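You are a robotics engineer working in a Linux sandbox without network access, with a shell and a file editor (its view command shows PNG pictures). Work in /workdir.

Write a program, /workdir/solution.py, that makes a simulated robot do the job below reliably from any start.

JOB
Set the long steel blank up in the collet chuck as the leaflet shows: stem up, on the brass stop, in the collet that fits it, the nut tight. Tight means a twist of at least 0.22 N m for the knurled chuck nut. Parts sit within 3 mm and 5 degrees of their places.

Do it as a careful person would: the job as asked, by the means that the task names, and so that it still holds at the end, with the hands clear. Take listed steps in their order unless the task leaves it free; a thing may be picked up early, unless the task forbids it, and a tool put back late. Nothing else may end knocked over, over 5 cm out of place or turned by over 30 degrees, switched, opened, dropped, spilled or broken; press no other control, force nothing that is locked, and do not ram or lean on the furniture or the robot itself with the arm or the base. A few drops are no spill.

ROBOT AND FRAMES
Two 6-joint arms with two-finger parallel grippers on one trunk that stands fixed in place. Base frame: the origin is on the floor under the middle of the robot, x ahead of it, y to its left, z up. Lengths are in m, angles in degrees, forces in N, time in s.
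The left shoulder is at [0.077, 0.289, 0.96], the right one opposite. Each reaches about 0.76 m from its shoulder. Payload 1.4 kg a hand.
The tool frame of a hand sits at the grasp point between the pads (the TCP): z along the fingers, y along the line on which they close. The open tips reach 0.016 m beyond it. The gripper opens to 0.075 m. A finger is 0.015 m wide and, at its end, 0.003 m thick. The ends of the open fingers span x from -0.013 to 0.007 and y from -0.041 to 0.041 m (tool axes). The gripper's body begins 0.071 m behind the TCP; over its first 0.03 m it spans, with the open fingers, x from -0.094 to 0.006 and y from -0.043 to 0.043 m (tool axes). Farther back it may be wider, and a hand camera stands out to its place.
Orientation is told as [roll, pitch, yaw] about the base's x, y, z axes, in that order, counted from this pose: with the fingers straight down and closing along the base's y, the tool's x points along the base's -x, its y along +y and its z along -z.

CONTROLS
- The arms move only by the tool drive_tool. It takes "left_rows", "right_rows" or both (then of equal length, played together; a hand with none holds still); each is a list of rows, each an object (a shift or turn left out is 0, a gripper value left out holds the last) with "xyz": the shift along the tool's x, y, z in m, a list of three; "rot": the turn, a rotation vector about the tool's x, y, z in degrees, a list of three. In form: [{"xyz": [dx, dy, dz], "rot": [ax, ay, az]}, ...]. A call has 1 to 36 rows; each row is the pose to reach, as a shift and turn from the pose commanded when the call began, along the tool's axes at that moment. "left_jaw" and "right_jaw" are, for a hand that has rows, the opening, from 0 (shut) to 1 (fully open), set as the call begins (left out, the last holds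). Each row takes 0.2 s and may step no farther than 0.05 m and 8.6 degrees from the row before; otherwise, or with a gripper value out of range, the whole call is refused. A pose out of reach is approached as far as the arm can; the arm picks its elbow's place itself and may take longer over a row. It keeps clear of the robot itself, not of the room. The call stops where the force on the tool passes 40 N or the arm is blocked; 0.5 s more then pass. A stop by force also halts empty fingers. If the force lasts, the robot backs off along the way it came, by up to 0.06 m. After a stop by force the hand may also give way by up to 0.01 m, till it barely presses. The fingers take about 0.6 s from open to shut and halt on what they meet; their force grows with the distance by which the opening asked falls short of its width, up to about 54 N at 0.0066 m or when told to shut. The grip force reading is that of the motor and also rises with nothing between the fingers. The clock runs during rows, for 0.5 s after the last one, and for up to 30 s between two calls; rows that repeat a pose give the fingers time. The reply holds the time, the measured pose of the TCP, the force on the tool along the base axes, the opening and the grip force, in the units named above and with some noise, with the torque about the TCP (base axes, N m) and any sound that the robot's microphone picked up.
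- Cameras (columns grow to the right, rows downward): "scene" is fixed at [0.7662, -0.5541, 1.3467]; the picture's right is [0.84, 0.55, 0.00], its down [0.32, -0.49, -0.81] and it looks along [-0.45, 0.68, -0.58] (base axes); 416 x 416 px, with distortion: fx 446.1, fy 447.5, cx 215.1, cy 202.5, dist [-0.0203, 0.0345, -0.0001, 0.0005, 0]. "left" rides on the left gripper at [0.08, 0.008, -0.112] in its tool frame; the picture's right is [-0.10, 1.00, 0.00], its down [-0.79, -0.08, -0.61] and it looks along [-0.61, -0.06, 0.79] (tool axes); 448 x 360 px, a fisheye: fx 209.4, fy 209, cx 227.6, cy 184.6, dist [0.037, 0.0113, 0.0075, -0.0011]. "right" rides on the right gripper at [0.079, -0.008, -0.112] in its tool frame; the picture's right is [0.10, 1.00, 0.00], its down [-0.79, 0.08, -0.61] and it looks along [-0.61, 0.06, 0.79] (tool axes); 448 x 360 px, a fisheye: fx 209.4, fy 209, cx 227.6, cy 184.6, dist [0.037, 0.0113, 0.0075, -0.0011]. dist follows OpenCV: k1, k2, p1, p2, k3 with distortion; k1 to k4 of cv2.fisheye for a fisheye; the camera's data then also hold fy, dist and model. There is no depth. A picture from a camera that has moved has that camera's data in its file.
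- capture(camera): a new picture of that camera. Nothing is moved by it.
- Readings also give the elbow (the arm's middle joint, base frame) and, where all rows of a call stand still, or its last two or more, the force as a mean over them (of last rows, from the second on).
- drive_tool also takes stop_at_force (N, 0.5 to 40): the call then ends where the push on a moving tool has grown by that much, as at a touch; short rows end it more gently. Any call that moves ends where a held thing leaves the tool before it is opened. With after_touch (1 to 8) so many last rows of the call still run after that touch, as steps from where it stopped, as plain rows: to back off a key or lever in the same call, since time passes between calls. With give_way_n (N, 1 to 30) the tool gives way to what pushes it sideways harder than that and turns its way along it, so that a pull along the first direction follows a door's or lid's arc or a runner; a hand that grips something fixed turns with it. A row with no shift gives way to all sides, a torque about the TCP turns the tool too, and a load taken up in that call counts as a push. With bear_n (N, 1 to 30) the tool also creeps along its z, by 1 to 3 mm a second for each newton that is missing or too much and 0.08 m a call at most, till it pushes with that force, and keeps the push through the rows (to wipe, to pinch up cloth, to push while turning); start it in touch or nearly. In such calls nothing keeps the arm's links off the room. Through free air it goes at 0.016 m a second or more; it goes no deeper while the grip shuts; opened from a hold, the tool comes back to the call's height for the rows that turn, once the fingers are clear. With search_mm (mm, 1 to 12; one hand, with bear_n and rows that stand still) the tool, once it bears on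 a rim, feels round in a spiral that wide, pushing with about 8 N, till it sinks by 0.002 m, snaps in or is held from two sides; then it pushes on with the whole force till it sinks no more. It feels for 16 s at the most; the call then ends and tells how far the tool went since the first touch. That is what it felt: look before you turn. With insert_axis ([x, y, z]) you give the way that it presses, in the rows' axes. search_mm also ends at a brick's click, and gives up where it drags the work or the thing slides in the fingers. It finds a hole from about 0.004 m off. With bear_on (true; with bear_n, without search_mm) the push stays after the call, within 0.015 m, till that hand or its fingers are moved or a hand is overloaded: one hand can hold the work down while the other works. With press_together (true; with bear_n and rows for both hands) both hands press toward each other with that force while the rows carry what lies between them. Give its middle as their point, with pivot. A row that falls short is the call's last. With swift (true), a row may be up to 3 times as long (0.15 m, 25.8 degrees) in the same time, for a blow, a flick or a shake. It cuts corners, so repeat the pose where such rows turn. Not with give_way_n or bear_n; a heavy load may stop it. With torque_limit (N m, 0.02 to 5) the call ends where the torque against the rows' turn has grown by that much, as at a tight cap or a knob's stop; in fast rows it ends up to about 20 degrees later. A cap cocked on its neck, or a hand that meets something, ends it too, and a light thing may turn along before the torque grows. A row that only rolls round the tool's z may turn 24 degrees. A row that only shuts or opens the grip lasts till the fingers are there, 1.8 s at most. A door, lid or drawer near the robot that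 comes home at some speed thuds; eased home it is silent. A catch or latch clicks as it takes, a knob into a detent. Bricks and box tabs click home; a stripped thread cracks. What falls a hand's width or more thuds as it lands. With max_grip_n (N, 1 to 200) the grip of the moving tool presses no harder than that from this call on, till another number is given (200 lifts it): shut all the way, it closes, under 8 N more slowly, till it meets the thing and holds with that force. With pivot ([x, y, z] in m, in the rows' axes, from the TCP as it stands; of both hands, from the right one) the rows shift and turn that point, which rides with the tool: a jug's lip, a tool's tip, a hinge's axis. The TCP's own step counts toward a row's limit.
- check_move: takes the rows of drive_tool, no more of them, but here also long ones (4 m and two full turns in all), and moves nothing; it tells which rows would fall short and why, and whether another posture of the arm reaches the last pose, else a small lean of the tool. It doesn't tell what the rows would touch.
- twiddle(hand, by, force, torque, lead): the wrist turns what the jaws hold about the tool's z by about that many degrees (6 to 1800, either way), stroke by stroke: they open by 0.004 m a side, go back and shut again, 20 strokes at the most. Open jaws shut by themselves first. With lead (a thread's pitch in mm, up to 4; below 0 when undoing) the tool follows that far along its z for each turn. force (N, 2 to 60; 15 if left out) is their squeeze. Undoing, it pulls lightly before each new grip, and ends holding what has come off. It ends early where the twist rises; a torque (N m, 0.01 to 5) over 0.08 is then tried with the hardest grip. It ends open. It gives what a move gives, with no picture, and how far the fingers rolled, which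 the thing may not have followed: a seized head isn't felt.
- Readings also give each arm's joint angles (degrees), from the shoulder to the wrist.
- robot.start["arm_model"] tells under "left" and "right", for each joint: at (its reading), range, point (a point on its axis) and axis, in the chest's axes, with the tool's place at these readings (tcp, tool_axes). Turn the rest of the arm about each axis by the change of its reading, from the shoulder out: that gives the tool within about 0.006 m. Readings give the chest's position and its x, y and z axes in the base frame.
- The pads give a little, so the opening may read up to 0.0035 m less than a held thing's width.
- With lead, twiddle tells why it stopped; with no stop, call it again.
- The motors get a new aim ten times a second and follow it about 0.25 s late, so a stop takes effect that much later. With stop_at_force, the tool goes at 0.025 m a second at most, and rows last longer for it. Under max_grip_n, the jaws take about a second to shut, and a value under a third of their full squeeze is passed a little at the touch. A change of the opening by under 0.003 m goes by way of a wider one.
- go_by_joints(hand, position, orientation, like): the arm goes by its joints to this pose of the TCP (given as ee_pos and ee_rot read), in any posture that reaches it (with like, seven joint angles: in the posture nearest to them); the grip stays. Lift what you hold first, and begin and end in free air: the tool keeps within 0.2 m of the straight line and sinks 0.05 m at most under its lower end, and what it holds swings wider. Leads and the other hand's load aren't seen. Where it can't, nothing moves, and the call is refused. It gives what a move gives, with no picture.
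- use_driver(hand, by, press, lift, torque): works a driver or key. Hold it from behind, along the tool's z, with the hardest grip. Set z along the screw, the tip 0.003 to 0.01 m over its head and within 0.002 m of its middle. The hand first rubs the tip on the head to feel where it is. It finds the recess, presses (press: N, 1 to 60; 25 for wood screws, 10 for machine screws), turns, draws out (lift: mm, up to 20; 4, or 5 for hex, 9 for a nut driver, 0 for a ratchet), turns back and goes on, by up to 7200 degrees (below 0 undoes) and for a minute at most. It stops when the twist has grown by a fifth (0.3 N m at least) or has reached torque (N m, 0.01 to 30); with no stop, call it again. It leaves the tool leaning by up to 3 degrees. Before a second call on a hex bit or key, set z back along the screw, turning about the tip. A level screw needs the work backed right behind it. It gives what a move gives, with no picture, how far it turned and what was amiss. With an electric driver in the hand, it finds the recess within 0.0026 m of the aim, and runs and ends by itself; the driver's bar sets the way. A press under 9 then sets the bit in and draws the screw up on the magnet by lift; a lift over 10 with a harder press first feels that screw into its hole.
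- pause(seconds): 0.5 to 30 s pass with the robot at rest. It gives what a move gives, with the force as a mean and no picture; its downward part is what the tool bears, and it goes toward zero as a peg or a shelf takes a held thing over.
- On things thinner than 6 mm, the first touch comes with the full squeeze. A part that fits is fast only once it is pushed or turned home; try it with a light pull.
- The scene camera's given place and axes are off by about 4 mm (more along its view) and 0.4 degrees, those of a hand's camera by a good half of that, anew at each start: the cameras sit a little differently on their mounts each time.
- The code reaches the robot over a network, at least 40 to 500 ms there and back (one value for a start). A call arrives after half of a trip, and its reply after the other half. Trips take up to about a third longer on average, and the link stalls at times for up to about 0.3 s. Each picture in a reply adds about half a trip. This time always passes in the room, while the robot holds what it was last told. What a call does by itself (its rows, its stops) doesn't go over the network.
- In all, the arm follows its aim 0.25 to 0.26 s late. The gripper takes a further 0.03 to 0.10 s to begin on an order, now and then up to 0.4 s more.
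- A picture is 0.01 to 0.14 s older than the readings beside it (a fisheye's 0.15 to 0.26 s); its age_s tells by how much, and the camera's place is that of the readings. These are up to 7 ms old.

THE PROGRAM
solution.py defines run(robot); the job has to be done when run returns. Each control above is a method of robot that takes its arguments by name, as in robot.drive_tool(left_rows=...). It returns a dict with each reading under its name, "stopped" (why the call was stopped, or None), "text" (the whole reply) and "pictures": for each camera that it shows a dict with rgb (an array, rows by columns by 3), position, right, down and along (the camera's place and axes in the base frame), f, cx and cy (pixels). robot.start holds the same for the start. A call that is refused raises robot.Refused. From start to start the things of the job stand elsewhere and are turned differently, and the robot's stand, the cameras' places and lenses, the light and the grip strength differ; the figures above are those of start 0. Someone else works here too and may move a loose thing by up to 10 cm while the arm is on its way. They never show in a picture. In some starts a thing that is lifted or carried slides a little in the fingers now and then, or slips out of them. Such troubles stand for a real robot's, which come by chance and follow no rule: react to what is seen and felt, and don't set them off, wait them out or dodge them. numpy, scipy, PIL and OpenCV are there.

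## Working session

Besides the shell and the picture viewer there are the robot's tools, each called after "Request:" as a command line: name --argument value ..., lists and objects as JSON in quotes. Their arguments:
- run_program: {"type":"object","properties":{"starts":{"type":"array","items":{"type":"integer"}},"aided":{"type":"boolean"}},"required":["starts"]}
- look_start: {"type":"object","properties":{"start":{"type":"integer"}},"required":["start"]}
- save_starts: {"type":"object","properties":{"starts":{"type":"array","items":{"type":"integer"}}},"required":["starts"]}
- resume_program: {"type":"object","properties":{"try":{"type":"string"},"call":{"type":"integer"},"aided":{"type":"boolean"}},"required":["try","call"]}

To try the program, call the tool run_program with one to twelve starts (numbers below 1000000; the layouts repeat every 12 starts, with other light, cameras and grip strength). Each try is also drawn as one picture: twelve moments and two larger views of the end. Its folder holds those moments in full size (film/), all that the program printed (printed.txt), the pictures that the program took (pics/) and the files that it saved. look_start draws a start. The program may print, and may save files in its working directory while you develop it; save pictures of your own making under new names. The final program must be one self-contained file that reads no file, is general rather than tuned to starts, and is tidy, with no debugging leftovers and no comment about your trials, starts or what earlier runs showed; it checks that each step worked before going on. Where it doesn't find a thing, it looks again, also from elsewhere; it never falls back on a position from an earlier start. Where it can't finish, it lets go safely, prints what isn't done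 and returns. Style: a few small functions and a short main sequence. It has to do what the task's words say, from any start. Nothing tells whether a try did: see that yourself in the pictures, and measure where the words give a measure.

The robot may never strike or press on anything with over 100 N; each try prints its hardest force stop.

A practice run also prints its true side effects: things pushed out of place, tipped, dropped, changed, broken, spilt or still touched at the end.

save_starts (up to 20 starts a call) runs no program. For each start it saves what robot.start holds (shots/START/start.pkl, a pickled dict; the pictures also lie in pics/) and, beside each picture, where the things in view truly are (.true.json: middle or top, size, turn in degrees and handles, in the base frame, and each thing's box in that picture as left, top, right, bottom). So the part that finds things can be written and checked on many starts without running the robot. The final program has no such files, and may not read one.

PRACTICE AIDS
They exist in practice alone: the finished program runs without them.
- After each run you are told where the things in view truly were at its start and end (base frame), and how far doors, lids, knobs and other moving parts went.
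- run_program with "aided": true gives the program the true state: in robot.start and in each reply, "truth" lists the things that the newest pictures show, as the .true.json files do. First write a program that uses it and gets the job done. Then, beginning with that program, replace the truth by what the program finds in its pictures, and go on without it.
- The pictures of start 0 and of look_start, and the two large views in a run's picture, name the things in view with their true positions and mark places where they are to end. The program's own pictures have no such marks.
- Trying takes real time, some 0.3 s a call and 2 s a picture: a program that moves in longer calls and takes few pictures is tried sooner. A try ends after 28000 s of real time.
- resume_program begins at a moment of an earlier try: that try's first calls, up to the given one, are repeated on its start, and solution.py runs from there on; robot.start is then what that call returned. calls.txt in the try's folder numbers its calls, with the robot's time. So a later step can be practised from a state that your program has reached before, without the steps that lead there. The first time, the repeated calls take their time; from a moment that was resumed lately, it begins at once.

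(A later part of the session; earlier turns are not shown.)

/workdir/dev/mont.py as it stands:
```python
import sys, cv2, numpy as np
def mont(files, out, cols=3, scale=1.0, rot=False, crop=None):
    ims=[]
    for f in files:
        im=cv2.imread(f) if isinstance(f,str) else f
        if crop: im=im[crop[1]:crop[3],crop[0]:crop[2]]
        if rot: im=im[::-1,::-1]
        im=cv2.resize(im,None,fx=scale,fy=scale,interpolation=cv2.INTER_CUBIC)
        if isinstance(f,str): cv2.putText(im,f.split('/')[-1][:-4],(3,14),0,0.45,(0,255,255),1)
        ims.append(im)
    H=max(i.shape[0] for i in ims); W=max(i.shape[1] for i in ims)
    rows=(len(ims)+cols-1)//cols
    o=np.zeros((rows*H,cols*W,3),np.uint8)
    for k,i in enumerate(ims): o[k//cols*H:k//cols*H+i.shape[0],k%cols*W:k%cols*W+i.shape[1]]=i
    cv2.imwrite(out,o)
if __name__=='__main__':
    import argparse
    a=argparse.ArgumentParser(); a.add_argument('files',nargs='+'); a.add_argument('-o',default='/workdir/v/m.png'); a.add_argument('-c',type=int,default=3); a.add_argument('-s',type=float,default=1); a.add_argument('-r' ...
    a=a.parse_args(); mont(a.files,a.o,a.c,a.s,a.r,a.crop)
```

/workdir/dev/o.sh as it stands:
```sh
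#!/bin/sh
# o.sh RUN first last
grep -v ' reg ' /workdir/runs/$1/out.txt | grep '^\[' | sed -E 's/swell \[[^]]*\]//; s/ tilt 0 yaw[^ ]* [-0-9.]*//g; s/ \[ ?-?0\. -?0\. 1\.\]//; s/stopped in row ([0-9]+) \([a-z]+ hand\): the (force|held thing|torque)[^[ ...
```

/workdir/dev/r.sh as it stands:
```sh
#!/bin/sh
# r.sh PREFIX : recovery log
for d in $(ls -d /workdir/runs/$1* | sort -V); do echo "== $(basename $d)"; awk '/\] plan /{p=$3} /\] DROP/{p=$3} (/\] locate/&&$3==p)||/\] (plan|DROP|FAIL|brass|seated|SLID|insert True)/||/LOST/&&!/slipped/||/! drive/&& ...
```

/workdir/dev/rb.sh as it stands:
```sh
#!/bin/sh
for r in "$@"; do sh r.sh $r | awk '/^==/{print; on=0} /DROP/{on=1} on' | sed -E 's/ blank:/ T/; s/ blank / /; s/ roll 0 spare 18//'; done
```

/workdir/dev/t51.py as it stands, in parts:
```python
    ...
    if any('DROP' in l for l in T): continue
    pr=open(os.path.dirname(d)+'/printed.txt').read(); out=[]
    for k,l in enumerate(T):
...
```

Request:
run_program --starts '[48,49,50,51,52,53,54,55,56,57,58,59]' --aided true

```text
start 48: the program ran to its end; ended at 521 s after 249 calls; force stops 0; side effects: none; picture: runs/041_start48/film.png
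truly, at the start (base frame, m): depth stop middle [0.583, -0.093, 0.735], turned 144.0 degrees; red-ringed collet middle [0.455, 0.123, 0.738], turned -141.0 degrees; long steel blank middle [0.579, -0.004, 0.772], turned -38.0 degrees; knurled chuck nut middle [0.489, 0.046, 0.733], turned 11.0 degrees; yellow-ringed collet middle [0.277, 0.117, 0.748], turned -45.0 degrees; blue-ringed collet middle [0.364, 0.204, 0.748], turned -45.0 degrees; collet board middle [0.32, 0.16, 0.729], turned -45.0 degrees; collet chuck leaflet middle [0.606, 0.169, 0.867], turned -42.0 degrees; chuck parts board middle [0.538, -0.055, 0.732], turned -38.0 degrees; round nozzle middle [0.574, -0.185, 0.746], turned -45.0 degrees
truly, at the end (base frame, m): red-ringed collet middle [0.395, 0.009, 0.788], turned -151.0 degrees; long steel blank middle [0.395, 0.009, 0.812], turned -52.0 degrees; knurled chuck nut middle [0.489, 0.046, 0.733], turned 11.0 degrees; blue-ringed collet middle [0.364, 0.204, 0.748], turned -45.0 degrees; yellow-ringed collet middle [0.277, 0.117, 0.748], turned -45.0 degrees; collet board middle [0.32, 0.16, 0.729], turned -45.0 degrees
the blank slipped out of the fingers
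the blank slipped out of the fingers

start 49: the program ran to its end; ended at 279 s after 154 calls; force stops 0; side effects: none; picture: runs/041_start49/film.png
truly, at the start (base frame, m): depth stop middle [0.46, 0.155, 0.735], turned 83.0 degrees; red-ringed collet middle [0.499, 0.024, 0.738], turned 103.0 degrees; long steel blank middle [0.602, -0.036, 0.772], turned -47.0 degrees; knurled chuck nut middle [0.577, 0.071, 0.733], turned -178.0 degrees; yellow-ringed collet middle [0.277, 0.117, 0.748], turned -45.0 degrees; blue-ringed collet middle [0.364, 0.204, 0.748], turned -45.0 degrees; collet board middle [0.32, 0.16, 0.729], turned -45.0 degrees; collet chuck leaflet middle [0.601, 0.215, 0.867], turned -45.0 degrees; chuck parts board middle [0.554, -0.081, 0.732], turned -47.0 degrees; round nozzle middle [0.574, -0.185, 0.746], turned -45.0 degrees; coolant valve fitting middle [0.634, -0.125, 0.759], turned -45.0 degrees; two-way branch middle [0.625, -0.236, 0.752], turned -45.0 degrees; hose board middle [0.631, -0.179, 0.73], turned -45.0 degrees
truly, at the end (base frame, m): red-ringed collet middle [0.395, 0.009, 0.788], turned 95.0 degrees; long steel blank middle [0.616, -0.092, 0.726], turned -45.0 degrees; knurled chuck nut middle [0.577, 0.071, 0.733], turned -178.0 degrees; blue-ringed collet middle [0.364, 0.204, 0.748], turned -45.0 degrees; yellow-ringed collet middle [0.277, 0.117, 0.748], turned -45.0 degrees; collet board middle [0.32, 0.16, 0.729], turned -45.0 degrees
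the blank slipped out of the fingers
Stopped, since the blank is out of reach. Not done: the blank is not on the chuck, the nut is not on the chuck, the nut is not tight.

start 50: the program ran to its end; ended at 407 s after 228 calls; force stops 0; side effects: none; picture: runs/041_start50/film.png
truly, at the start (base frame, m): depth stop middle [0.395, -0.088, 0.735], turned -100.0 degrees; red-ringed collet middle [0.499, -0.007, 0.738], turned -52.0 degrees; long steel blank middle [0.622, 0.001, 0.772], turned -41.0 degrees; knurled chuck nut middle [0.488, 0.143, 0.733], turned -172.0 degrees; yellow-ringed collet middle [0.277, 0.117, 0.748], turned -45.0 degrees; blue-ringed collet middle [0.364, 0.204, 0.748], turned -45.0 degrees; collet board middle [0.32, 0.16, 0.729], turned -45.0 degrees; collet chuck leaflet middle [0.606, 0.218, 0.867], turned -46.0 degrees; round nozzle middle [0.574, -0.185, 0.746], turned -45.0 degrees; chuck parts board middle [0.578, -0.049, 0.732], turned -41.0 degrees; coolant valve fitting middle [0.634, -0.125, 0.759], turned -45.0 degrees; two-way branch middle [0.625, -0.236, 0.752], turned -45.0 degrees; hose board middle [0.631, -0.179, 0.73], turned -45.0 degrees
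truly, at the end (base frame, m): red-ringed collet middle [0.396, 0.009, 0.788], turned -60.0 degrees; long steel blank middle [0.396, 0.009, 0.812], turned -28.0 degrees; knurled chuck nut middle [0.488, 0.143, 0.733], turned -172.0 degrees; blue-ringed collet middle [0.364, 0.204, 0.748], turned -45.0 degrees; yellow-ringed collet middle [0.277, 0.117, 0.748], turned -45.0 degrees; collet board middle [0.32, 0.16, 0.729], turned -45.0 degrees
the collet is not where it was
the blank slipped out of the fingers

start 51: the program ran to its end; ended at 357 s after 209 calls; force stops 0; side effects: none; picture: runs/041_start51/film.png
truly, at the start (base frame, m): depth stop middle [0.69, -0.039, 0.735], turned 109.0 degrees; red-ringed collet middle [0.408, 0.145, 0.738], turned -157.0 degrees; long steel blank middle [0.593, -0.019, 0.772], turned -45.0 degrees; knurled chuck nut middle [0.503, 0.086, 0.733], turned 49.0 degrees; yellow-ringed collet middle [0.276, 0.117, 0.748], turned -45.0 degrees; blue-ringed collet middle [0.364, 0.204, 0.748], turned -45.0 degrees; collet board middle [0.32, 0.161, 0.729], turned -45.0 degrees; collet chuck leaflet middle [0.608, 0.178, 0.867], turned -47.0 degrees; chuck parts board middle [0.547, -0.066, 0.732], turned -45.0 degrees
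truly, at the end (base frame, m): red-ringed collet middle [0.395, 0.009, 0.788], turned 146.0 degrees; long steel blank middle [0.395, 0.009, 0.812], turned -55.0 degrees; knurled chuck nut middle [0.503, 0.086, 0.733], turned 49.0 degrees; blue-ringed collet middle [0.364, 0.204, 0.748], turned -45.0 degrees; collet board middle [0.32, 0.161, 0.729], turned -45.0 degrees; yellow-ringed collet middle [0.276, 0.117, 0.748], turned -45.0 degrees
the blank slipped out of the fingers

start 52: the program ran to its end; ended at 373 s after 184 calls; force stops 0; side effects: none; picture: runs/041_start52/film.png
truly, at the start (base frame, m): depth stop middle [0.571, 0.103, 0.735], turned 8.0 degrees; red-ringed collet middle [0.568, 0.183, 0.738], turned 120.0 degrees; long steel blank middle [0.624, -0.027, 0.772], turned -106.0 degrees; knurled chuck nut middle [0.433, 0.183, 0.738], turned 116.0 degrees; yellow-ringed collet middle [0.478, 0.287, 0.748], turned -90.0 degrees; collet board middle [0.54, 0.287, 0.729], turned -90.0 degrees; round nozzle middle [0.475, -0.137, 0.746], turned -90.0 degrees; blue-ringed collet middle [0.602, 0.287, 0.748], turned -90.0 degrees; two-way branch middle [0.475, -0.209, 0.752], turned -90.0 degrees; hose board middle [0.52, -0.173, 0.73], turned -90.0 degrees; coolant valve fitting middle [0.56, -0.137, 0.759], turned -90.0 degrees; chuck parts board middle [0.561, -0.009, 0.732], turned -106.0 degrees; short hose piece middle [0.565, -0.209, 0.751], turned -90.0 degrees; collet chuck leaflet middle [0.764, 0.122, 0.867], turned -87.0 degrees
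truly, at the end (base frame, m): red-ringed collet middle [0.486, 0.127, 0.788], turned 120.0 degrees; long steel blank middle [0.547, -0.087, 0.726], turned 116.0 degrees; knurled chuck nut middle [0.433, 0.183, 0.738], turned 116.0 degrees; yellow-ringed collet middle [0.478, 0.287, 0.748], turned -90.0 degrees; two-way branch middle [0.475, -0.209, 0.752], turned -90.0 degrees
the blank slipped out of the fingers
Stopped, since the blank is out of reach. Not done: the blank is not on the chuck, the nut is not on the chuck, the nut is not tight.

start 53: the program ran to its end; ended at 380 s after 201 calls; force stops 0; side effects: none; picture: runs/041_start53/film.png
truly, at the start (base frame, m): depth stop middle [0.447, -0.056, 0.735], turned -14.0 degrees; red-ringed collet middle [0.407, 0.113, 0.738], turned -1.0 degrees; long steel blank middle [0.575, -0.02, 0.772], turned -41.0 degrees; knurled chuck nut middle [0.469, 0.085, 0.733], turned 123.0 degrees; yellow-ringed collet middle [0.277, 0.117, 0.748], turned -45.0 degrees; blue-ringed collet middle [0.364, 0.204, 0.748], turned -45.0 degrees; collet board middle [0.32, 0.16, 0.729], turned -45.0 degrees; chuck parts board middle [0.532, -0.071, 0.732], turned -41.0 degrees; round nozzle middle [0.574, -0.185, 0.746], turned -45.0 degrees; collet chuck leaflet middle [0.623, 0.191, 0.867], turned -45.0 degrees; coolant valve fitting middle [0.634, -0.125, 0.759], turned -45.0 degrees; two-way branch middle [0.625, -0.236, 0.752], turned -45.0 degrees; hose board middle [0.631, -0.179, 0.73], turned -45.0 degrees; short hose piece middle [0.689, -0.173, 0.751], turned -45.0 degrees
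truly, at the end (base frame, m): red-ringed collet middle [0.395, 0.009, 0.788], turned 10.0 degrees; long steel blank middle [0.395, 0.01, 0.812], turned -28.0 degrees; knurled chuck nut middle [0.469, 0.085, 0.733], turned 123.0 degrees; blue-ringed collet middle [0.364, 0.204, 0.748], turned -45.0 degrees; collet board middle [0.32, 0.16, 0.729], turned -45.0 degrees; yellow-ringed collet middle [0.277, 0.117, 0.748], turned -45.0 degrees
the blank slipped out of the fingers

start 54: the program ran to its end; ended at 527 s after 253 calls; force stops 1, the hardest at 40 N; side effects: none; picture: runs/041_start54/film.png
truly, at the start (base frame, m): depth stop middle [0.423, 0.444, 0.735], turned 109.0 degrees; red-ringed collet middle [0.427, 0.238, 0.738], turned -17.0 degrees; long steel blank middle [0.573, 0.371, 0.772], turned -38.0 degrees; knurled chuck nut middle [0.266, 0.356, 0.733], turned -50.0 degrees; yellow-ringed collet middle [0.241, 0.435, 0.748], turned -45.0 degrees; blue-ringed collet middle [0.329, 0.523, 0.748], turned -45.0 degrees; collet board middle [0.285, 0.479, 0.729], turned -45.0 degrees; collet chuck leaflet middle [0.565, 0.533, 0.867], turned -45.0 degrees; chuck parts board middle [0.533, 0.319, 0.732], turned -38.0 degrees; round nozzle middle [0.539, 0.133, 0.746], turned -45.0 degrees; two-way branch middle [0.59, 0.082, 0.752], turned -45.0 degrees; hose board middle [0.596, 0.139, 0.73], turned -45.0 degrees; coolant valve fitting middle [0.599, 0.193, 0.759], turned -45.0 degrees
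truly, at the end (base frame, m): depth stop middle [0.36, 0.328, 0.755], turned 157.0 degrees; red-ringed collet middle [0.428, 0.281, 0.738], turned 17.0 degrees; long steel blank middle [0.573, 0.371, 0.772], turned -38.0 degrees; knurled chuck nut middle [0.266, 0.356, 0.733], turned -50.0 degrees; yellow-ringed collet middle [0.241, 0.435, 0.748], turned -45.0 degrees; collet board middle [0.285, 0.479, 0.729], turned -45.0 degrees; blue-ringed collet middle [0.329, 0.523, 0.748], turned -45.0 degrees; collet chuck leaflet middle [0.565, 0.533, 0.867], turned -45.0 degrees; chuck parts board middle [0.533, 0.319, 0.732], turned -38.0 degrees
the stop slipped out of the fingers
the collet slipped out of the fingers
the collet is not where it was
Stopped, since the collet is out of reach. Not done: the collet is not on the chuck, the blank is not on the chuck, the nut is not on the chuck, the nut is not tight.

start 55: the program ran to its end; ended at 581 s after 288 calls; force stops 0; side effects: none; picture: runs/041_start55/film.png
truly, at the start (base frame, m): depth stop middle [0.373, -0.068, 0.735], turned -21.0 degrees; red-ringed collet middle [0.425, 0.209, 0.738], turned -24.0 degrees; long steel blank middle [0.599, -0.009, 0.772], turned -50.0 degrees; knurled chuck nut middle [0.473, 0.155, 0.733], turned -70.0 degrees; blue-ringed collet middle [0.364, 0.204, 0.748], turned -45.0 degrees; collet board middle [0.32, 0.161, 0.729], turned -45.0 degrees; yellow-ringed collet middle [0.276, 0.117, 0.748], turned -45.0 degrees; collet chuck leaflet middle [0.609, 0.198, 0.867], turned -46.0 degrees; chuck parts board middle [0.548, -0.052, 0.732], turned -50.0 degrees; round nozzle middle [0.574, -0.185, 0.746], turned -45.0 degrees; coolant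 valve fitting middle [0.634, -0.125, 0.759], turned -45.0 degrees
truly, at the end (base frame, m): red-ringed collet middle [0.395, 0.009, 0.788], turned -18.0 degrees; long steel blank middle [0.395, 0.009, 0.812], turned -61.0 degrees; knurled chuck nut middle [0.473, 0.155, 0.733], turned -70.0 degrees; blue-ringed collet middle [0.364, 0.204, 0.748], turned -45.0 degrees; collet board middle [0.32, 0.161, 0.729], turned -45.0 degrees; yellow-ringed collet middle [0.276, 0.117, 0.748], turned -45.0 degrees
the blank slipped out of the fingers

start 56: the program ran to its end; ended at 531 s after 237 calls; force stops 0; side effects: none; picture: runs/041_start56/film.png
truly, at the start (base frame, m): depth stop middle [0.338, 0.073, 0.735], turned 33.0 degrees; red-ringed collet middle [0.634, 0.027, 0.738], turned -115.0 degrees; long steel blank middle [0.563, -0.018, 0.772], turned -48.0 degrees; knurled chuck nut middle [0.506, 0.132, 0.733], turned 42.0 degrees; yellow-ringed collet middle [0.277, 0.117, 0.748], turned -45.0 degrees; blue-ringed collet middle [0.364, 0.204, 0.748], turned -45.0 degrees; collet board middle [0.32, 0.16, 0.729], turned -45.0 degrees; chuck parts board middle [0.514, -0.062, 0.732], turned -48.0 degrees; collet chuck leaflet middle [0.601, 0.215, 0.867], turned -45.0 degrees; round nozzle middle [0.574, -0.185, 0.746], turned -45.0 degrees; coolant valve fitting middle [0.634, -0.125, 0.759], turned -45.0 degrees; two-way branch middle [0.625, -0.236, 0.752], turned -45.0 degrees; hose board middle [0.631, -0.179, 0.73], turned -45.0 degrees; short hose piece middle [0.689, -0.173, 0.751], turned -45.0 degrees
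truly, at the end (base frame, m): red-ringed collet middle [0.395, 0.009, 0.788], turned -129.0 degrees; long steel blank middle [0.661, 0.052, 0.726], turned 55.0 degrees; knurled chuck nut middle [0.506, 0.132, 0.733], turned 42.0 degrees; blue-ringed collet middle [0.364, 0.204, 0.748], turned -45.0 degrees; collet board middle [0.32, 0.16, 0.729], turned -45.0 degrees; yellow-ringed collet middle [0.277, 0.117, 0.748], turned -45.0 degrees
the blank slipped out of the fingers
Stopped, since the blank was not found. Not done: the blank is not on the chuck, the nut is not on the chuck, the nut is not tight.

start 57: the program ran to its end; ended at 316 s after 168 calls; force stops 0; side effects: none; picture: runs/041_start57/film.png
truly, at the start (base frame, m): depth stop middle [0.494, 0.047, 0.735], turned -75.0 degrees; red-ringed collet middle [0.395, 0.13, 0.738], turned 58.0 degrees; long steel blank middle [0.587, 0.038, 0.772], turned -43.0 degrees; knurled chuck nut middle [0.685, -0.032, 0.733], turned 93.0 degrees; blue-ringed collet middle [0.364, 0.204, 0.748], turned -45.0 degrees; yellow-ringed collet middle [0.277, 0.117, 0.748], turned -45.0 degrees; collet board middle [0.32, 0.16, 0.729], turned -45.0 degrees; collet chuck leaflet middle [0.598, 0.213, 0.867], turned -44.0 degrees; chuck parts board middle [0.542, -0.01, 0.732], turned -43.0 degrees; round nozzle middle [0.574, -0.185, 0.746], turned -45.0 degrees; coolant valve fitting middle [0.634, -0.125, 0.759], turned -45.0 degrees
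truly, at the end (base frame, m): red-ringed collet middle [0.395, 0.009, 0.788], turned -14.0 degrees; long steel blank middle [0.64, 0.01, 0.731], turned -145.0 degrees; knurled chuck nut middle [0.686, -0.032, 0.733], turned 93.0 degrees; blue-ringed collet middle [0.364, 0.204, 0.748], turned -45.0 degrees; collet board middle [0.32, 0.16, 0.729], turned -45.0 degrees; yellow-ringed collet middle [0.277, 0.117, 0.748], turned -45.0 degrees
the stop is not where it was
the blank slipped out of the fingers
Stopped, since the blank is out of reach. Not done: the blank is not on the chuck, the nut is not on the chuck, the nut is not tight.

start 58: the program ran to its end; ended at 424 s after 194 calls; force stops 0; side effects: none; picture: runs/041_start58/film.png
truly, at the start (base frame, m): depth stop middle [0.43, 0.167, 0.735], turned -132.0 degrees; red-ringed collet middle [0.479, 0.205, 0.738], turned -130.0 degrees; long steel blank middle [0.563, 0.055, 0.772], turned -25.0 degrees; knurled chuck nut middle [0.679, -0.024, 0.733], turned -113.0 degrees; blue-ringed collet middle [0.364, 0.204, 0.748], turned -45.0 degrees; yellow-ringed collet middle [0.277, 0.117, 0.748], turned -45.0 degrees; collet board middle [0.32, 0.16, 0.729], turned -45.0 degrees; collet chuck leaflet middle [0.601, 0.215, 0.867], turned -45.0 degrees; chuck parts board middle [0.535, -0.004, 0.732], turned -25.0 degrees; round nozzle middle [0.574, -0.185, 0.746], turned -45.0 degrees; coolant valve fitting middle [0.634, -0.125, 0.759], turned -45.0 degrees; two-way branch middle [0.625, -0.236, 0.752], turned -45.0 degrees; hose board middle [0.631, -0.179, 0.73], turned -45.0 degrees; short hose piece middle [0.689, -0.173, 0.751], turned -45.0 degrees
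truly, at the end (base frame, m): red-ringed collet middle [0.396, 0.009, 0.788], turned -138.0 degrees; long steel blank middle [0.396, 0.009, 0.812], turned 175.0 degrees; knurled chuck nut middle [0.679, -0.024, 0.733], turned -113.0 degrees; blue-ringed collet middle [0.364, 0.204, 0.748], turned -45.0 degrees; collet board middle [0.32, 0.16, 0.729], turned -45.0 degrees; yellow-ringed collet middle [0.277, 0.117, 0.748], turned -45.0 degrees
the blank slipped out of the fingers

start 59: the program ran to its end; ended at 293 s after 170 calls; force stops 0; side effects: none; picture: runs/041_start59/film.png
truly, at the start (base frame, m): depth stop middle [0.487, 0.136, 0.735], turned -63.0 degrees; red-ringed collet middle [0.561, 0.156, 0.738], turned -172.0 degrees; long steel blank middle [0.654, -0.087, 0.772], turned -84.0 degrees; knurled chuck nut middle [0.604, 0.038, 0.733], turned -17.0 degrees; round nozzle middle [0.475, -0.187, 0.746], turned -90.0 degrees; yellow-ringed collet middle [0.478, 0.237, 0.748], turned -90.0 degrees; two-way branch middle [0.475, -0.259, 0.752], turned -90.0 degrees; coolant valve fitting middle [0.56, -0.187, 0.759], turned -90.0 degrees; hose board middle [0.52, -0.223, 0.73], turned -90.0 degrees; collet board middle [0.54, 0.237, 0.729], turned -90.0 degrees; short hose piece middle [0.565, -0.259, 0.751], turned -90.0 degrees; chuck parts board middle [0.588, -0.094, 0.732], turned -84.0 degrees; blue-ringed collet middle [0.602, 0.237, 0.748], turned -90.0 degrees
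truly, at the end (base frame, m): red-ringed collet middle [0.486, 0.077, 0.788], turned -178.0 degrees; long steel blank middle [0.617, 0.013, 0.726], turned 128.0 degrees; knurled chuck nut middle [0.604, 0.038, 0.733], turned -17.0 degrees; two-way branch middle [0.475, -0.259, 0.752], turned -90.0 degrees; yellow-ringed collet middle [0.478, 0.237, 0.748], turned -90.0 degrees; round nozzle middle [0.475, -0.187, 0.746], turned -90.0 degrees
the blank slipped out of the fingers
Stopped, since the blank is out of reach. Not done: the blank is not on the chuck, the nut is not on the chuck, the nut is not tight.
```

```bash
cd /workdir/dev; sh r.sh 041_start54; sh rb.sh 041_start49 041_start52 041_start56 041_start57 041_start59
```

```text
== 041_start54
[30] plan stop left 0 [0. 0.] roll 0 spare 18 
[58] locate stop 0.85 [338.8 614.4 726.9] [-0.97 0.23 -0. ] stop:[351. 616. 728.] tilt 90
[58] plan stop left 60 [9.56 5.1 ] roll 10 spare 18 
[82] ! drive_tool stopped in row 1 (left hand): the force on the tool passed its limit at 40 N (the readings are from af
[89] held stop err [ 5.9 -289.6 102.9] tilt 0.2 90
[103] brass False
[106] brass False
[109] brass False
[121] locate stop 0.48 [347. 325.1 799.4] stop:[354. 618. 728.] tilt 90
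[133] locate stop 0.84 [342.1 614.1 730.3] [-0.96 0.27 -0.01] stop:[354. 618. 728.] tilt 90
[133] plan stop left 60 [8.25 3.79] roll 10 spare 18 
[163] SLID
[163] held stop err [ 4.4 -2.8 -0.9] tilt 0.5 0
[177] brass True
[177] plan collet left 0 [0.01 0.01] roll 0 spare 18 
[207] locate collet 0.46 [405.3 254.5 864.2] [ 0.01 -0. 1. ] collet:[428. 281. 738.] tilt 180
[219] locate collet 0.45 [416.4 279.7 737.1] [ 0.22 -0.05 -0.97] collet:[428. 281. 738.] tilt 180
[219] plan collet left 140 [16.81 3.02] roll 8 spare 18 ('VIA', ([[ 0.98, -0. , -0.21], [ 0.38, 0.25, 0.75]]))
[227] LOST the collet is not where it was
[239] locate collet 0.35 [418.4 285. 737. ] [ 0.21 -0.05 -0.98] collet:[428. 281. 738.] tilt 180
[250] locate collet 0.43 [415.7 278.9 736.8] [-0. -0. -1.] collet:[428. 281. 738.] tilt 180
== 041_start49
[137] DROP [607.08 -53.92 852.81]
[151] locate 0.79 [ 624.1 -101.3 725.9] [-0.72 -0.69 0. ] T[616. -92. 726.] tilt 90
== 041_start52
[144] DROP [594.6 16.63 848.51]
[158] locate 0.45 [595.6 17.2 891. ] [0.01 0. 1. ] T[547. -87. 726.] tilt 90
[170] locate 0.61 [551. -88.5 731.6] [-0.91 -0.32 -0.26] T[547. -87. 726.] tilt 90
[170] plan left -65 [31.84 22.47] roll 0 spare 28 ('VIA', ([[-0.86, 0.5 , -0.09], [ 0.63, 0.15, 0.73]]))
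== 041_start56
[156] DROP [541.85 -24.31 854.37]
[170] locate 0.14 [542. -24. 897.8] [0. 0.01 1. ] T[661. 52. 726.] tilt 90
[182] locate 0.14 [542. -24. 897.8] [0. 0.01 1. ] T[661. 52. 726.] tilt 90
[194] locate 0.18 [542. -24. 897.8] [0. 0.01 1. ] T[661. 52. 726.] tilt 90
[208] locate 0.22 [542. -24. 897.8] [0. 0.01 1. ] T[661. 52. 726.] tilt 90
[219] locate 0.21 [542. -24. 897.8] [0. 0.01 1. ] T[661. 52. 726.] tilt 90
[234] locate 0.24 [542. -24. 897.8] [0. 0.01 1. ] T[661. 52. 726.] tilt 90
== 041_start57
[134] DROP [575.19 41.37 853.42]
[149] locate 0.42 [575.2 40.7 897. ] [-0. 0.01 1. ] T[640. 10. 731.] tilt 102
[163] locate 0.62 [ 594.8 -145.8 720.7] [-0.71 -0.71 0.01] T[640. 10. 731.] tilt 102
== 041_start59
[153] DROP [646.83 -87.49 850.29]
[167] locate 0.69 [611.1 22.5 724.5] [ 0.78 0.62 -0.04] T[617. 13. 726.] tilt 90
```

View /workdir/runs/041_start54/film.png

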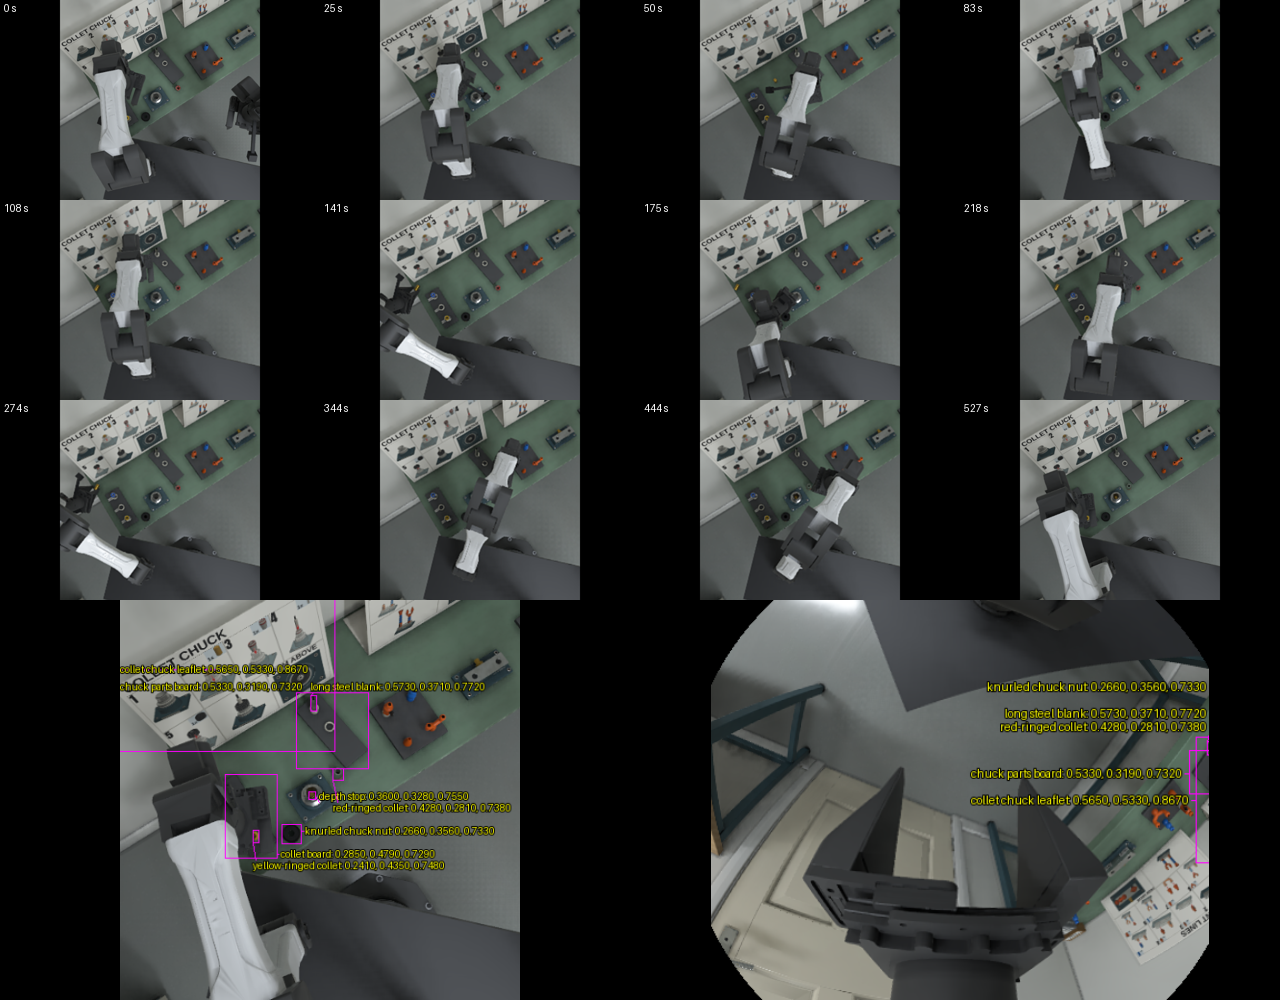

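```bash
cd /workdir/dev; sh o.sh 041_start54 66 90; echo ...; sh o.sh 041_start54 219 252 | grep -v ' per ' | grep -v spot | cut -c1-130 | tail -42; cat zf.py | head -20
```

```text
[68] per stop [46] [np.int64(46)]
[68] fit stop 1.0 mid [337.9 614.9 727.8] d [ 0.5 -2.1 1.3 0.3 0. ]  stop:[351. 616. 728.] tilt 90 yaw 75.0
[68] conform stop 0.0 [ 0.5 -2.1 1.3 0.3 0. ]
[71] per stop [46] [np.int64(48)]
[71] fit stop 0.96 mid [338.2 614. 727. ] d [ 1.3 -1.4 0.8 0.4 -0. ]  stop:[351. 616. 728.] tilt 90 yaw 75.0
[71] conform stop 0.0 [ 1.3 -1.4 0.8 0.4 -0. ]
[71] miss [ 1.62 -1.08 -2.99]
[74] per stop [49] [np.int64(49)]
[74] fit stop 1.0 mid [338.4 613.5 726.5] d [ 1.8 -1. 0.4 0.4 -0. ]  stop:[351. 616. 728.] tilt 90 yaw 75.0
[74] conform stop 0.1 [ 1.8 -1. 0.4 0.4 -0. ]
[74] miss [ 1.6 -1.24 -2.74]
[77] per stop [49] [np.int64(49)]
[77] fit stop 1.0 mid [338.8 613.1 726.1] d [ 2.2 -0.6 -0. 0.5 -0. ]  stop:[351. 616. 728.] tilt 90 yaw 75.0
[77] conform stop 0.1 [ 2.2 -0.6 -0. 0.5 -0. ]
[77] miss [ 1.53 -1.24 -2.4 ]
[80] per stop [49] [np.int64(49)]
[80] fit stop 1.0 mid [338.9 612.3 725.8] d [ 2.4 0.1 -0.4 0.5 -0. ]  stop:[351. 616. 728.] tilt 90 yaw 75.0
[80] conform stop 0.1 [ 2.4 0.1 -0.4 0.5 -0. ]
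[80] miss [ 1.63 -1.25 -2.1 ]
[80] BEARS [-13.82 4.36 18.54]
[82] ! drive_tool STOP(1 force) 
[82] width 16.9
[89] held stop err [ 5.9 -289.6 102.9] tilt 0.2 90 foot [-0.1 0.7 95.9]
...
[250] conform collet 0.0 [0. 0. 0. 0. 0.]
[250] fit_views collet [0. 0. 0. 0.] True
[250] fit collet 0.09 mid [483. 155.9 748.9] d [ 0.1 -2.7 0.9 -0.9 0.4]  collet:[428. 281. 738.] tilt 180 yaw 17.0
[250] fit collet 0.1 mid [481.6 154. 747.9] d [-1.5 -5.6 -0.2 3.8 -0.5]  collet:[428. 281. 738.] tilt 180 yaw 17.0
[250] fit collet 0.12 mid [483.6 150.4 751.5] d [-1. -7.8 3.4 -3.1 -7.8]  collet:[428. 281. 738.] tilt 180 yaw 17.0
[250] fit collet 0.09 mid [482. 158.4 749. ] d [-0.2 -1.2 1. 4. 3.4]  collet:[428. 281. 738.] tilt 180 yaw 17.0
[250] conform collet 0.0 [0. 0. 0. 0. 0.]
[250] fit_views collet [0. 0. 0. 0.] True
[250] fit collet 0.15 mid [522.5 125.6 738.1] d [ 4.9 10.6 0. 0.9 6.5]  collet:[428. 281. 738.] tilt 180 yaw 17.0
[250] fit collet 0.14 mid [523.1 124.5 738.3] d [ 4.3 9.7 0.3 -0.2 1. ]  collet:[428. 281. 738.] tilt 180 yaw 17.0
[250] fit collet 0.13 mid [515. 115.1 734.7] d [-2.5 2. -3.6 -8.6 7.4]  collet:[428. 281. 738.] tilt 180 yaw 17.0
[250] fit collet 0.13 mid [522.2 117.8 736.7] d [ 2.2 4.3 -1.4 -6.1 -4.7]  collet:[428. 281. 738.] tilt 180 yaw 17.0
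[250] conform collet 0.0 [0. 0. 0. 0. 0.]
[250] fit_views collet [0. 0. 0. 0.] True
[250] fit collet 0.73 mid [416. 279. 736.9] d [-0. -0.1 1.1 1.7 4.9]  collet:[428. 281. 738.] tilt 180 yaw 17.0
[250] fit collet 0.69 mid [416.1 279.3 735.4] d [-0.5 0.4 2.5 0.3 2.9]  collet:[428. 281. 738.] tilt 180 yaw 17.0
[250] fit collet 0.6 mid [416.3 279.2 736.5] d [-0.7 -0.1 1.5 2.1 3. ]  collet:[428. 281. 738.] tilt 180 yaw 17.0
[250] fit collet 0.78 mid [416.2 279.1 736.1] d [-0.6 -0.2 1.9 2.1 3.1]  collet:[428. 281. 738.] tilt 180 yaw 17.0
[250] conform collet 3.6 [-0.6 -0.2 1.9 2.1 3.1]
[250] fit_views collet [0.73 0.69 0.6 0.78] True
[250] locate collet 0.43 [415.7 278.9 736.8] [-0. -0. -1.] collet:[428. 281. 738.] tilt 180 yaw 17.0
[250] fit blank 0.68 mid [558.3 368.6 771.7] d [-0.1 1.5 -0.8 -0.4 -0.3]  blank:[573. 371. 772.]
[250] fit blank 0.61 mid [560.4 368.4 769.8] d [ 2.1 1.3 -2.7 -0.4 -0. ]  blank:[573. 371. 772.]
[250] fit blank 0.64 mid [560.5 368.4 769.8] d [ 2.2 1.3 -2.7 -0.3 0.1]  blank:[573. 371. 772.]
[250] conform blank 0.3 [ 2.2 1.3 -2.7 -0.3 0.1]
[250] fit_views blank [0.68 0. 0.61 0.64] True
[250] fit blank 0.22 mid [405.3 591.1 772.6] d [-0.6 0.3 0.1 0. 0.3]  blank:[573. 371. 772.]
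[250] fit blank 0.34 mid [404.2 590.1 772.6] d [-1.7 -0.6 0.1 -0.4 0.6]  blank:[573. 371. 772.]
[250] fit blank 0.25 mid [403.3 590.5 772. ] d [-2.5 -0.3 -0.5 -0.1 0.8]  blank:[573. 371. 772.]
[250] conform blank 0.0 [0. 0. 0. 0. 0.]
[250] fit_views blank [0. 0. 0. 0.] True
[250] locate blank 0.53 [561. 369.7 770. ] [0. 0.01 1. ] blank:[573. 371. 772.]
[250] fit nut 0.91 mid [253.1 354.2 734. ] d [-1.8 1.1 1. 0.5 0.9]  nut:[266. 356. 733.]
[250] fit nut 0.86 mid [253.1 354.3 734. ] d [-1.8 1.2 1. 0.4 0.6]  nut:[266. 356. 733.]
[250] conform nut 0.2 [-1.8 1.2 1. 0.4 0.6]
[250] fit_views nut [0. 0. 0.91 0.86] True
[250] fit nut 0.19 mid [340.4 510.4 735.5] d [2. 3.2 2.5 5.7 9.6]  nut:[266. 356. 733.]
[250] fit nut 0.23 mid [338.8 505.7 730.5] d [ 0.2 -1.2 -2.5 -4.4 1.3]  nut:[266. 356. 733.]
[250] fit nut 0.27 mid [334.4 510.9 736.9] d [-4.4 3.8 3.9 0.3 -1. ]  nut:[266. 356. 733.]
[250] conform nut 0.0 [0. 0. 0. 0. 0.]
[250] fit_views nut [0. 0. 0. 0.] True
[250] locate nut 0.49 [253.4 353.6 732.9] nut:[266. 356. 733.]
# zf.py half cols RUN:first:last ... : zooms on the last fit of each view
from off import *
h,cols=int(sys.argv[1]),int(sys.argv[2]); tiles=[]
for a in sys.argv[3:]:
    run,lo,hi=a.split(':'); b,V,L=load(run)
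    for v in V:
        F=v.r.get('fits',[])
        if int(lo)<=v.i<=int(hi) and F:
            t=zoom(v,np.clip(F[-1][4],0,440),h,h,min(8,700/h/cols),pts=[F[-1][2],F[-1][3]],gain=1.3); cv2.putText(t,f"{run[9:]}:{v.i} {F[-1][5]:.2f}",(2,14),0,.5,(0,255,255)); tiles.append(t)
mont(tiles,'/workdir/v/m.png',cols,1)
```

```bash
cd /workdir/dev; cat off.py; grep -l plan_grip t*.py; cat $(grep -l plan_grip t*.py | sort -V | tail -1); grep -l "out of reach" ../runs/0[234]*/printed.txt | sed 's/..\/runs\///; s/\/printed.txt//' | while read r; do echo -n "$r:$(grep -o 'the [a-z]* is out' ../runs/$r/printed.txt | cut -d' ' -f2) "; done
```

```text
import sys,pickle,os,glob; sys.path.insert(0,'/workdir'); sys.path.insert(0,'/workdir/dev')
from solution import *
import solution as S
from mont import mont
class R0:
    def __init__(s,start): s.start=start
def load(run):
    start,L=pickle.load(open(glob.glob(f'/workdir/runs/{run}/log.pkl')[0],'rb'))
    b=Bench(R0(start)); V=[]
    for i,(name,kw,r) in enumerate(L):
        if name=='capture':
            c=kw['camera']; arm={'left':b.arms[0],'right':b.arms[1]}.get(c)
            v=View(r['pictures'][c],arm); v.i=i+1; v.r=r; v.name=c; V.append(v)
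        elif 'left_ee_pos' in r:
            for a in b.arms: a.note(r)
    return b,V,L
def restore(b,v):
    m,c,s=v.r['est']['belief']; b.belief.mean,b.belief.cov,b.belief.slots=m.copy(),c.copy(),{k:x for k,x in s.items() if k!='swell'}; [b.belief.put(n+' swell',np.zeros(3),.5) for n in TN if n+' swell' not in b.belief]
def bgr(x): return np.ascontiguousarray(np.clip(np.nan_to_num(x),0,255).astype(np.uint8)[...,::-1])
def zoom(v,centre,w=62,h=75,s=5,pts=(),rot=True,gain=1.1):
    c=(v.pixels(centre) if len(centre)==3 else np.array(centre)).round().astype(int)
    im=cv2.copyMakeBorder(bgr(v.rgb*gain),300,300,300,300,0)[300+c[1]-h:300+c[1]+h,300+c[0]-w:300+c[0]+w]
    im=cv2.resize(im,None,fx=s,fy=s,interpolation=cv2.INTER_CUBIC)
    cols=[(0,255,255),(255,0,255),(0,255,0),(255,128,0)]
    for k,P in enumerate(pts):
        P=np.asarray(P)
        for p in (v.pixels(P) if P.shape[-1]==3 else P):
            q=(p-c+[w,h]+.5)*s-.5; cv2.circle(im,(int(round(q[0])),int(round(q[1]))),1,cols[k%4],-1)
    return np.ascontiguousarray(im[::-1,::-1]) if rot else im
TN={'stop':'depth stop','collet':'red-ringed collet','blank':'long steel blank','nut':'knurled chuck nut'}
def truth(L,upto=None):
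    T={}
    for n,kw,r in L[:upto]: T.update({t['name']:t for t in r.get('truth',[])})
    return T
def recal(run,n=8):
    b,V,L=load(run); scene=V[0]; near=next(chuck_candidates([scene])); b.leaflet=find_leaflet([scene],near); S.DBG['log']=[[0,0,{}]]
    for k in range(1,len(V),8):
        W=V[k:k+8]; arm=W[0].arm
        if k>n or arm.calibrated or len(W)<8: break
        it=iter(W)
        def view():
            v=next(it); arm.q=v.q; keep = np.exp(-abs(arm.q - arm.seen_at).max() / (30 * DEG) - 0.06); b.belief.loosen(arm.errors[2], arm.PLAY*[2,1,1,1,1,1] * np.sqrt(1 - keep ** 2), keep); arm.seen_at=arm.q; return v
        arm.view=view; t=S.travel; S.travel=lambda *a:None; va=S.vantage; S.vantage=lambda *a:1
        S.sight_chuck(b,arm,near); S.calibrate(b,arm); S.travel=t; S.vantage=va
    return b,V,L
t18.py
t31.py
t39.py
t52.py
t68.py
t69.py
# synthetic stands
from t63 import *
for spec in sys.argv[1:]:
    x,y,yaw=map(float,spec.split(',')); b=bench_of('037_start109')
    M=pose([x,y,BENCH],yaw*DEG*Z)@inv(pose(b.chuck(0),-45*DEG*Z)); mv=lambda p: placed(M,[p[0],p[1],BENCH])[:2]
    for n in RINGS:
        if n in b.belief: b.belief.mean[b.belief.slots[n][:2]]=mv(b.belief[n])
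    b.belief.mean[b.belief.slots['chuck'][2]]+=(yaw+45)*DEG; b.leaflet=M@b.leaflet; b.views=[]
    b.posts={k:[(*mv(p),*p[2:]) for p in v] for k,v in b.posts.items()}; S.rests=lambda b,p:[]
    for p in b.loose: p.put(M@p.frame(),LOOSE)
    for a in b.arms: a.calibrated=True
    out=[]; parts=list(b.loose)
    cal=[sum(vantage(b,a,b.chuck(.012)+s*heading(bearing(a,b.chuck(0))+a.sign*t*DEG),bearing(a,b.chuck(0))+a.sign*t*DEG,l*DEG,.13) is not None for t,l,s in ((35, 0, 0), (70, 0, 0.04), (40, 20, 0.08), (0, 35, 0), (-35, 15, 0.06), (-70, 0, 0), (0, 15, 0.08))) for a in b.arms]
    top=[round(min(strain(b,a,hand_pose(b.chuck(.1)+.06*heading(bearing(a,b.chuck(0))+t*DEG),bearing(a,b.chuck(0))+t*DEG,l*DEG),.05) for t in range(-110,111,10) for l in (-10,0,10)),1) for a in b.arms]
    for p in parts:
        S.DBG['out']=['']
        try: plan_grip(b,p); l=S.DBG['out'][-1]; out.append(l.split()[3][0]+l.split()[4]+':'+str(round(float(l.split('[')[2].split()[0]))))
        except Trouble: out.append('X')
        b.loose.remove(p); b.posts['nose'].append((*b.chuck(0)[:2],p.radius,BENCH+p.seat+p.length))
    try: a,g,ys=plan_stroke(b,p); st=(a.side,round(np.arccos(-g[2,2])/DEG),ys)
    except Trouble: st='X'
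    print(spec,'dist',[round(float(norm((b.chuck(0)-a.shoulder)[:2])),2) for a in b.arms],cal,[float(t) for t in top],out,st,flush=True)
022_start12:stop
collet
blank 022_start16:collet
blank 022_start23:collet
blank 024_start15:stop
blank
nut 024_start16:stop
collet
collet 024_start17:nut 024_start18:collet
collet 024_start20:collet
collet 024_start21:blank 024_start22:stop 025_start15:stop 026_start16:blank 029_start52:blank 030_start57:blank 034_start83:blank 034_start87:stop 036_start99:stop 039_start4118:blank 040_start50:blank 040_start56:blank 041_start49:blank 041_start52:blank 041_start54:collet 041_start57:blank 041_start59:blank 
```

```bash
cd /workdir/dev; cat t63.py | head -30; cat t52.py
```

```text
from off import *
import re, time
rng=np.random.default_rng(0)
def bench_of(run):
    b,V,L=load(run); T=open(f'/workdir/runs/{run}/out.txt').read(); S.DBG['log']=[[0,0,{}]]
    k=int(re.search(r'\[(\d+)\] plan stop',T)[1]); W=[v for v in V if v.i<=k and v.arm]
    restore(b,W[-1]); b.views=W; scene=V[0]; b.leaflet=find_leaflet([scene],next(chuck_candidates([scene]))); b.posts=find_posts(b)
    for p in b.loose:
        m=re.search(r'locate %s \S+ \[([^]]*)\]'%p.name,T); c=np.array(m[1].split(),float)/1000
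        p.put(pose(c-p.length/2*Z),LOOSE)
    return b
def samples(b,p,n):
    c=p.foot(); out=[]
    while len(out)<n:
        at=c*[1,1,0]+np.r_[rng.normal(0,.035,2),BENCH+p.radius]; yaw=rng.uniform(0,360)
        f=pose(at,yaw*DEG*Z)@pose(turn=90*DEG*Y)@pose(-p.length/2*Z)
        sp=placed(f,np.linspace(0,p.length*Z,5))
        if b.clearance(np.c_[sp+.005*Z,np.full(5,min(p.radius,.01))],[p.name])>0: out.append(f)
    return out
if __name__=='__main__':
    res=[]
    for run in sorted(glob.glob('/workdir/runs/03[256]*')):
        run=run.split('/')[-1]
        try: b=bench_of(run)
        except Exception as e: print(run,e); continue
        for p in list(b.loose)[:3]:
            for f in samples(b,p,3):
                sk=(0, 20, -20, 40, -40) if p.name=='blank' else (0,)
                ok=any(holds(b,p,f,5,(s,)) for s in sk)
                res.append((run,p.name,f,ok))
# feasibility of fallen parts near where they stood: t52.py part n RUN...
from t36 import *
import time
name,n=sys.argv[1],int(sys.argv[2])
for run in sys.argv[3:]:
    pk=f'/tmp/b_{run}.pkl'
    b,V,L,v=setup(run,34); rng=np.random.default_rng(int(run.split('start')[1])%12); res=[]; t=time.time()
    part=[p for p in b.loose if p.name==name][0]; k=b.loose.index(part)
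    for p in b.loose[:k]: b.posts['nose'].append((*b.chuck(0)[:2],p.radius,BENCH+p.seat+p.length))
    b.loose=b.loose[k:]; home=part.foot()*[1,1,0]; cache={}; R=S.rests
    S.rests=lambda b,p: cache.setdefault(0,None) or cache.update({0:R(b,p)}) or cache[0]
    while len(res)<n:
        at=home+rng.uniform(0,.3)*(b.chuck(0)*[1,1,0]-home)+np.r_[rng.normal(0,.035,2),0]; tilt=82 if name=='collet' else 90
        A=part.attitudes(tilt,0); a=A[rng.integers(len(A))]
        if not b.vacant((at+(BENCH+.01)*Z)[None])[0] or norm((at-b.chuck(0))[:2])<.07: continue
        part.put(pose(at)@a,LOOSE); S.DBG['out']=['']
        try: plan_grip(b,part); l=S.DBG['out'][-1]; res.append(('V' if 'VIA' in l else '')+str(round(float(l.split('[')[2].split()[0]))))
        except Trouble: res.append('X' if not holds(b,part,part.frame(),5,(0,20,-20,40,-40) if name=='blank' else (0,)) else 'x')
    print(run,name,(home*1000).round()[:2],'spots',len(free_spots(b,part)),' '.join(res),round(time.time()-t),flush=True); S.rests=R
```

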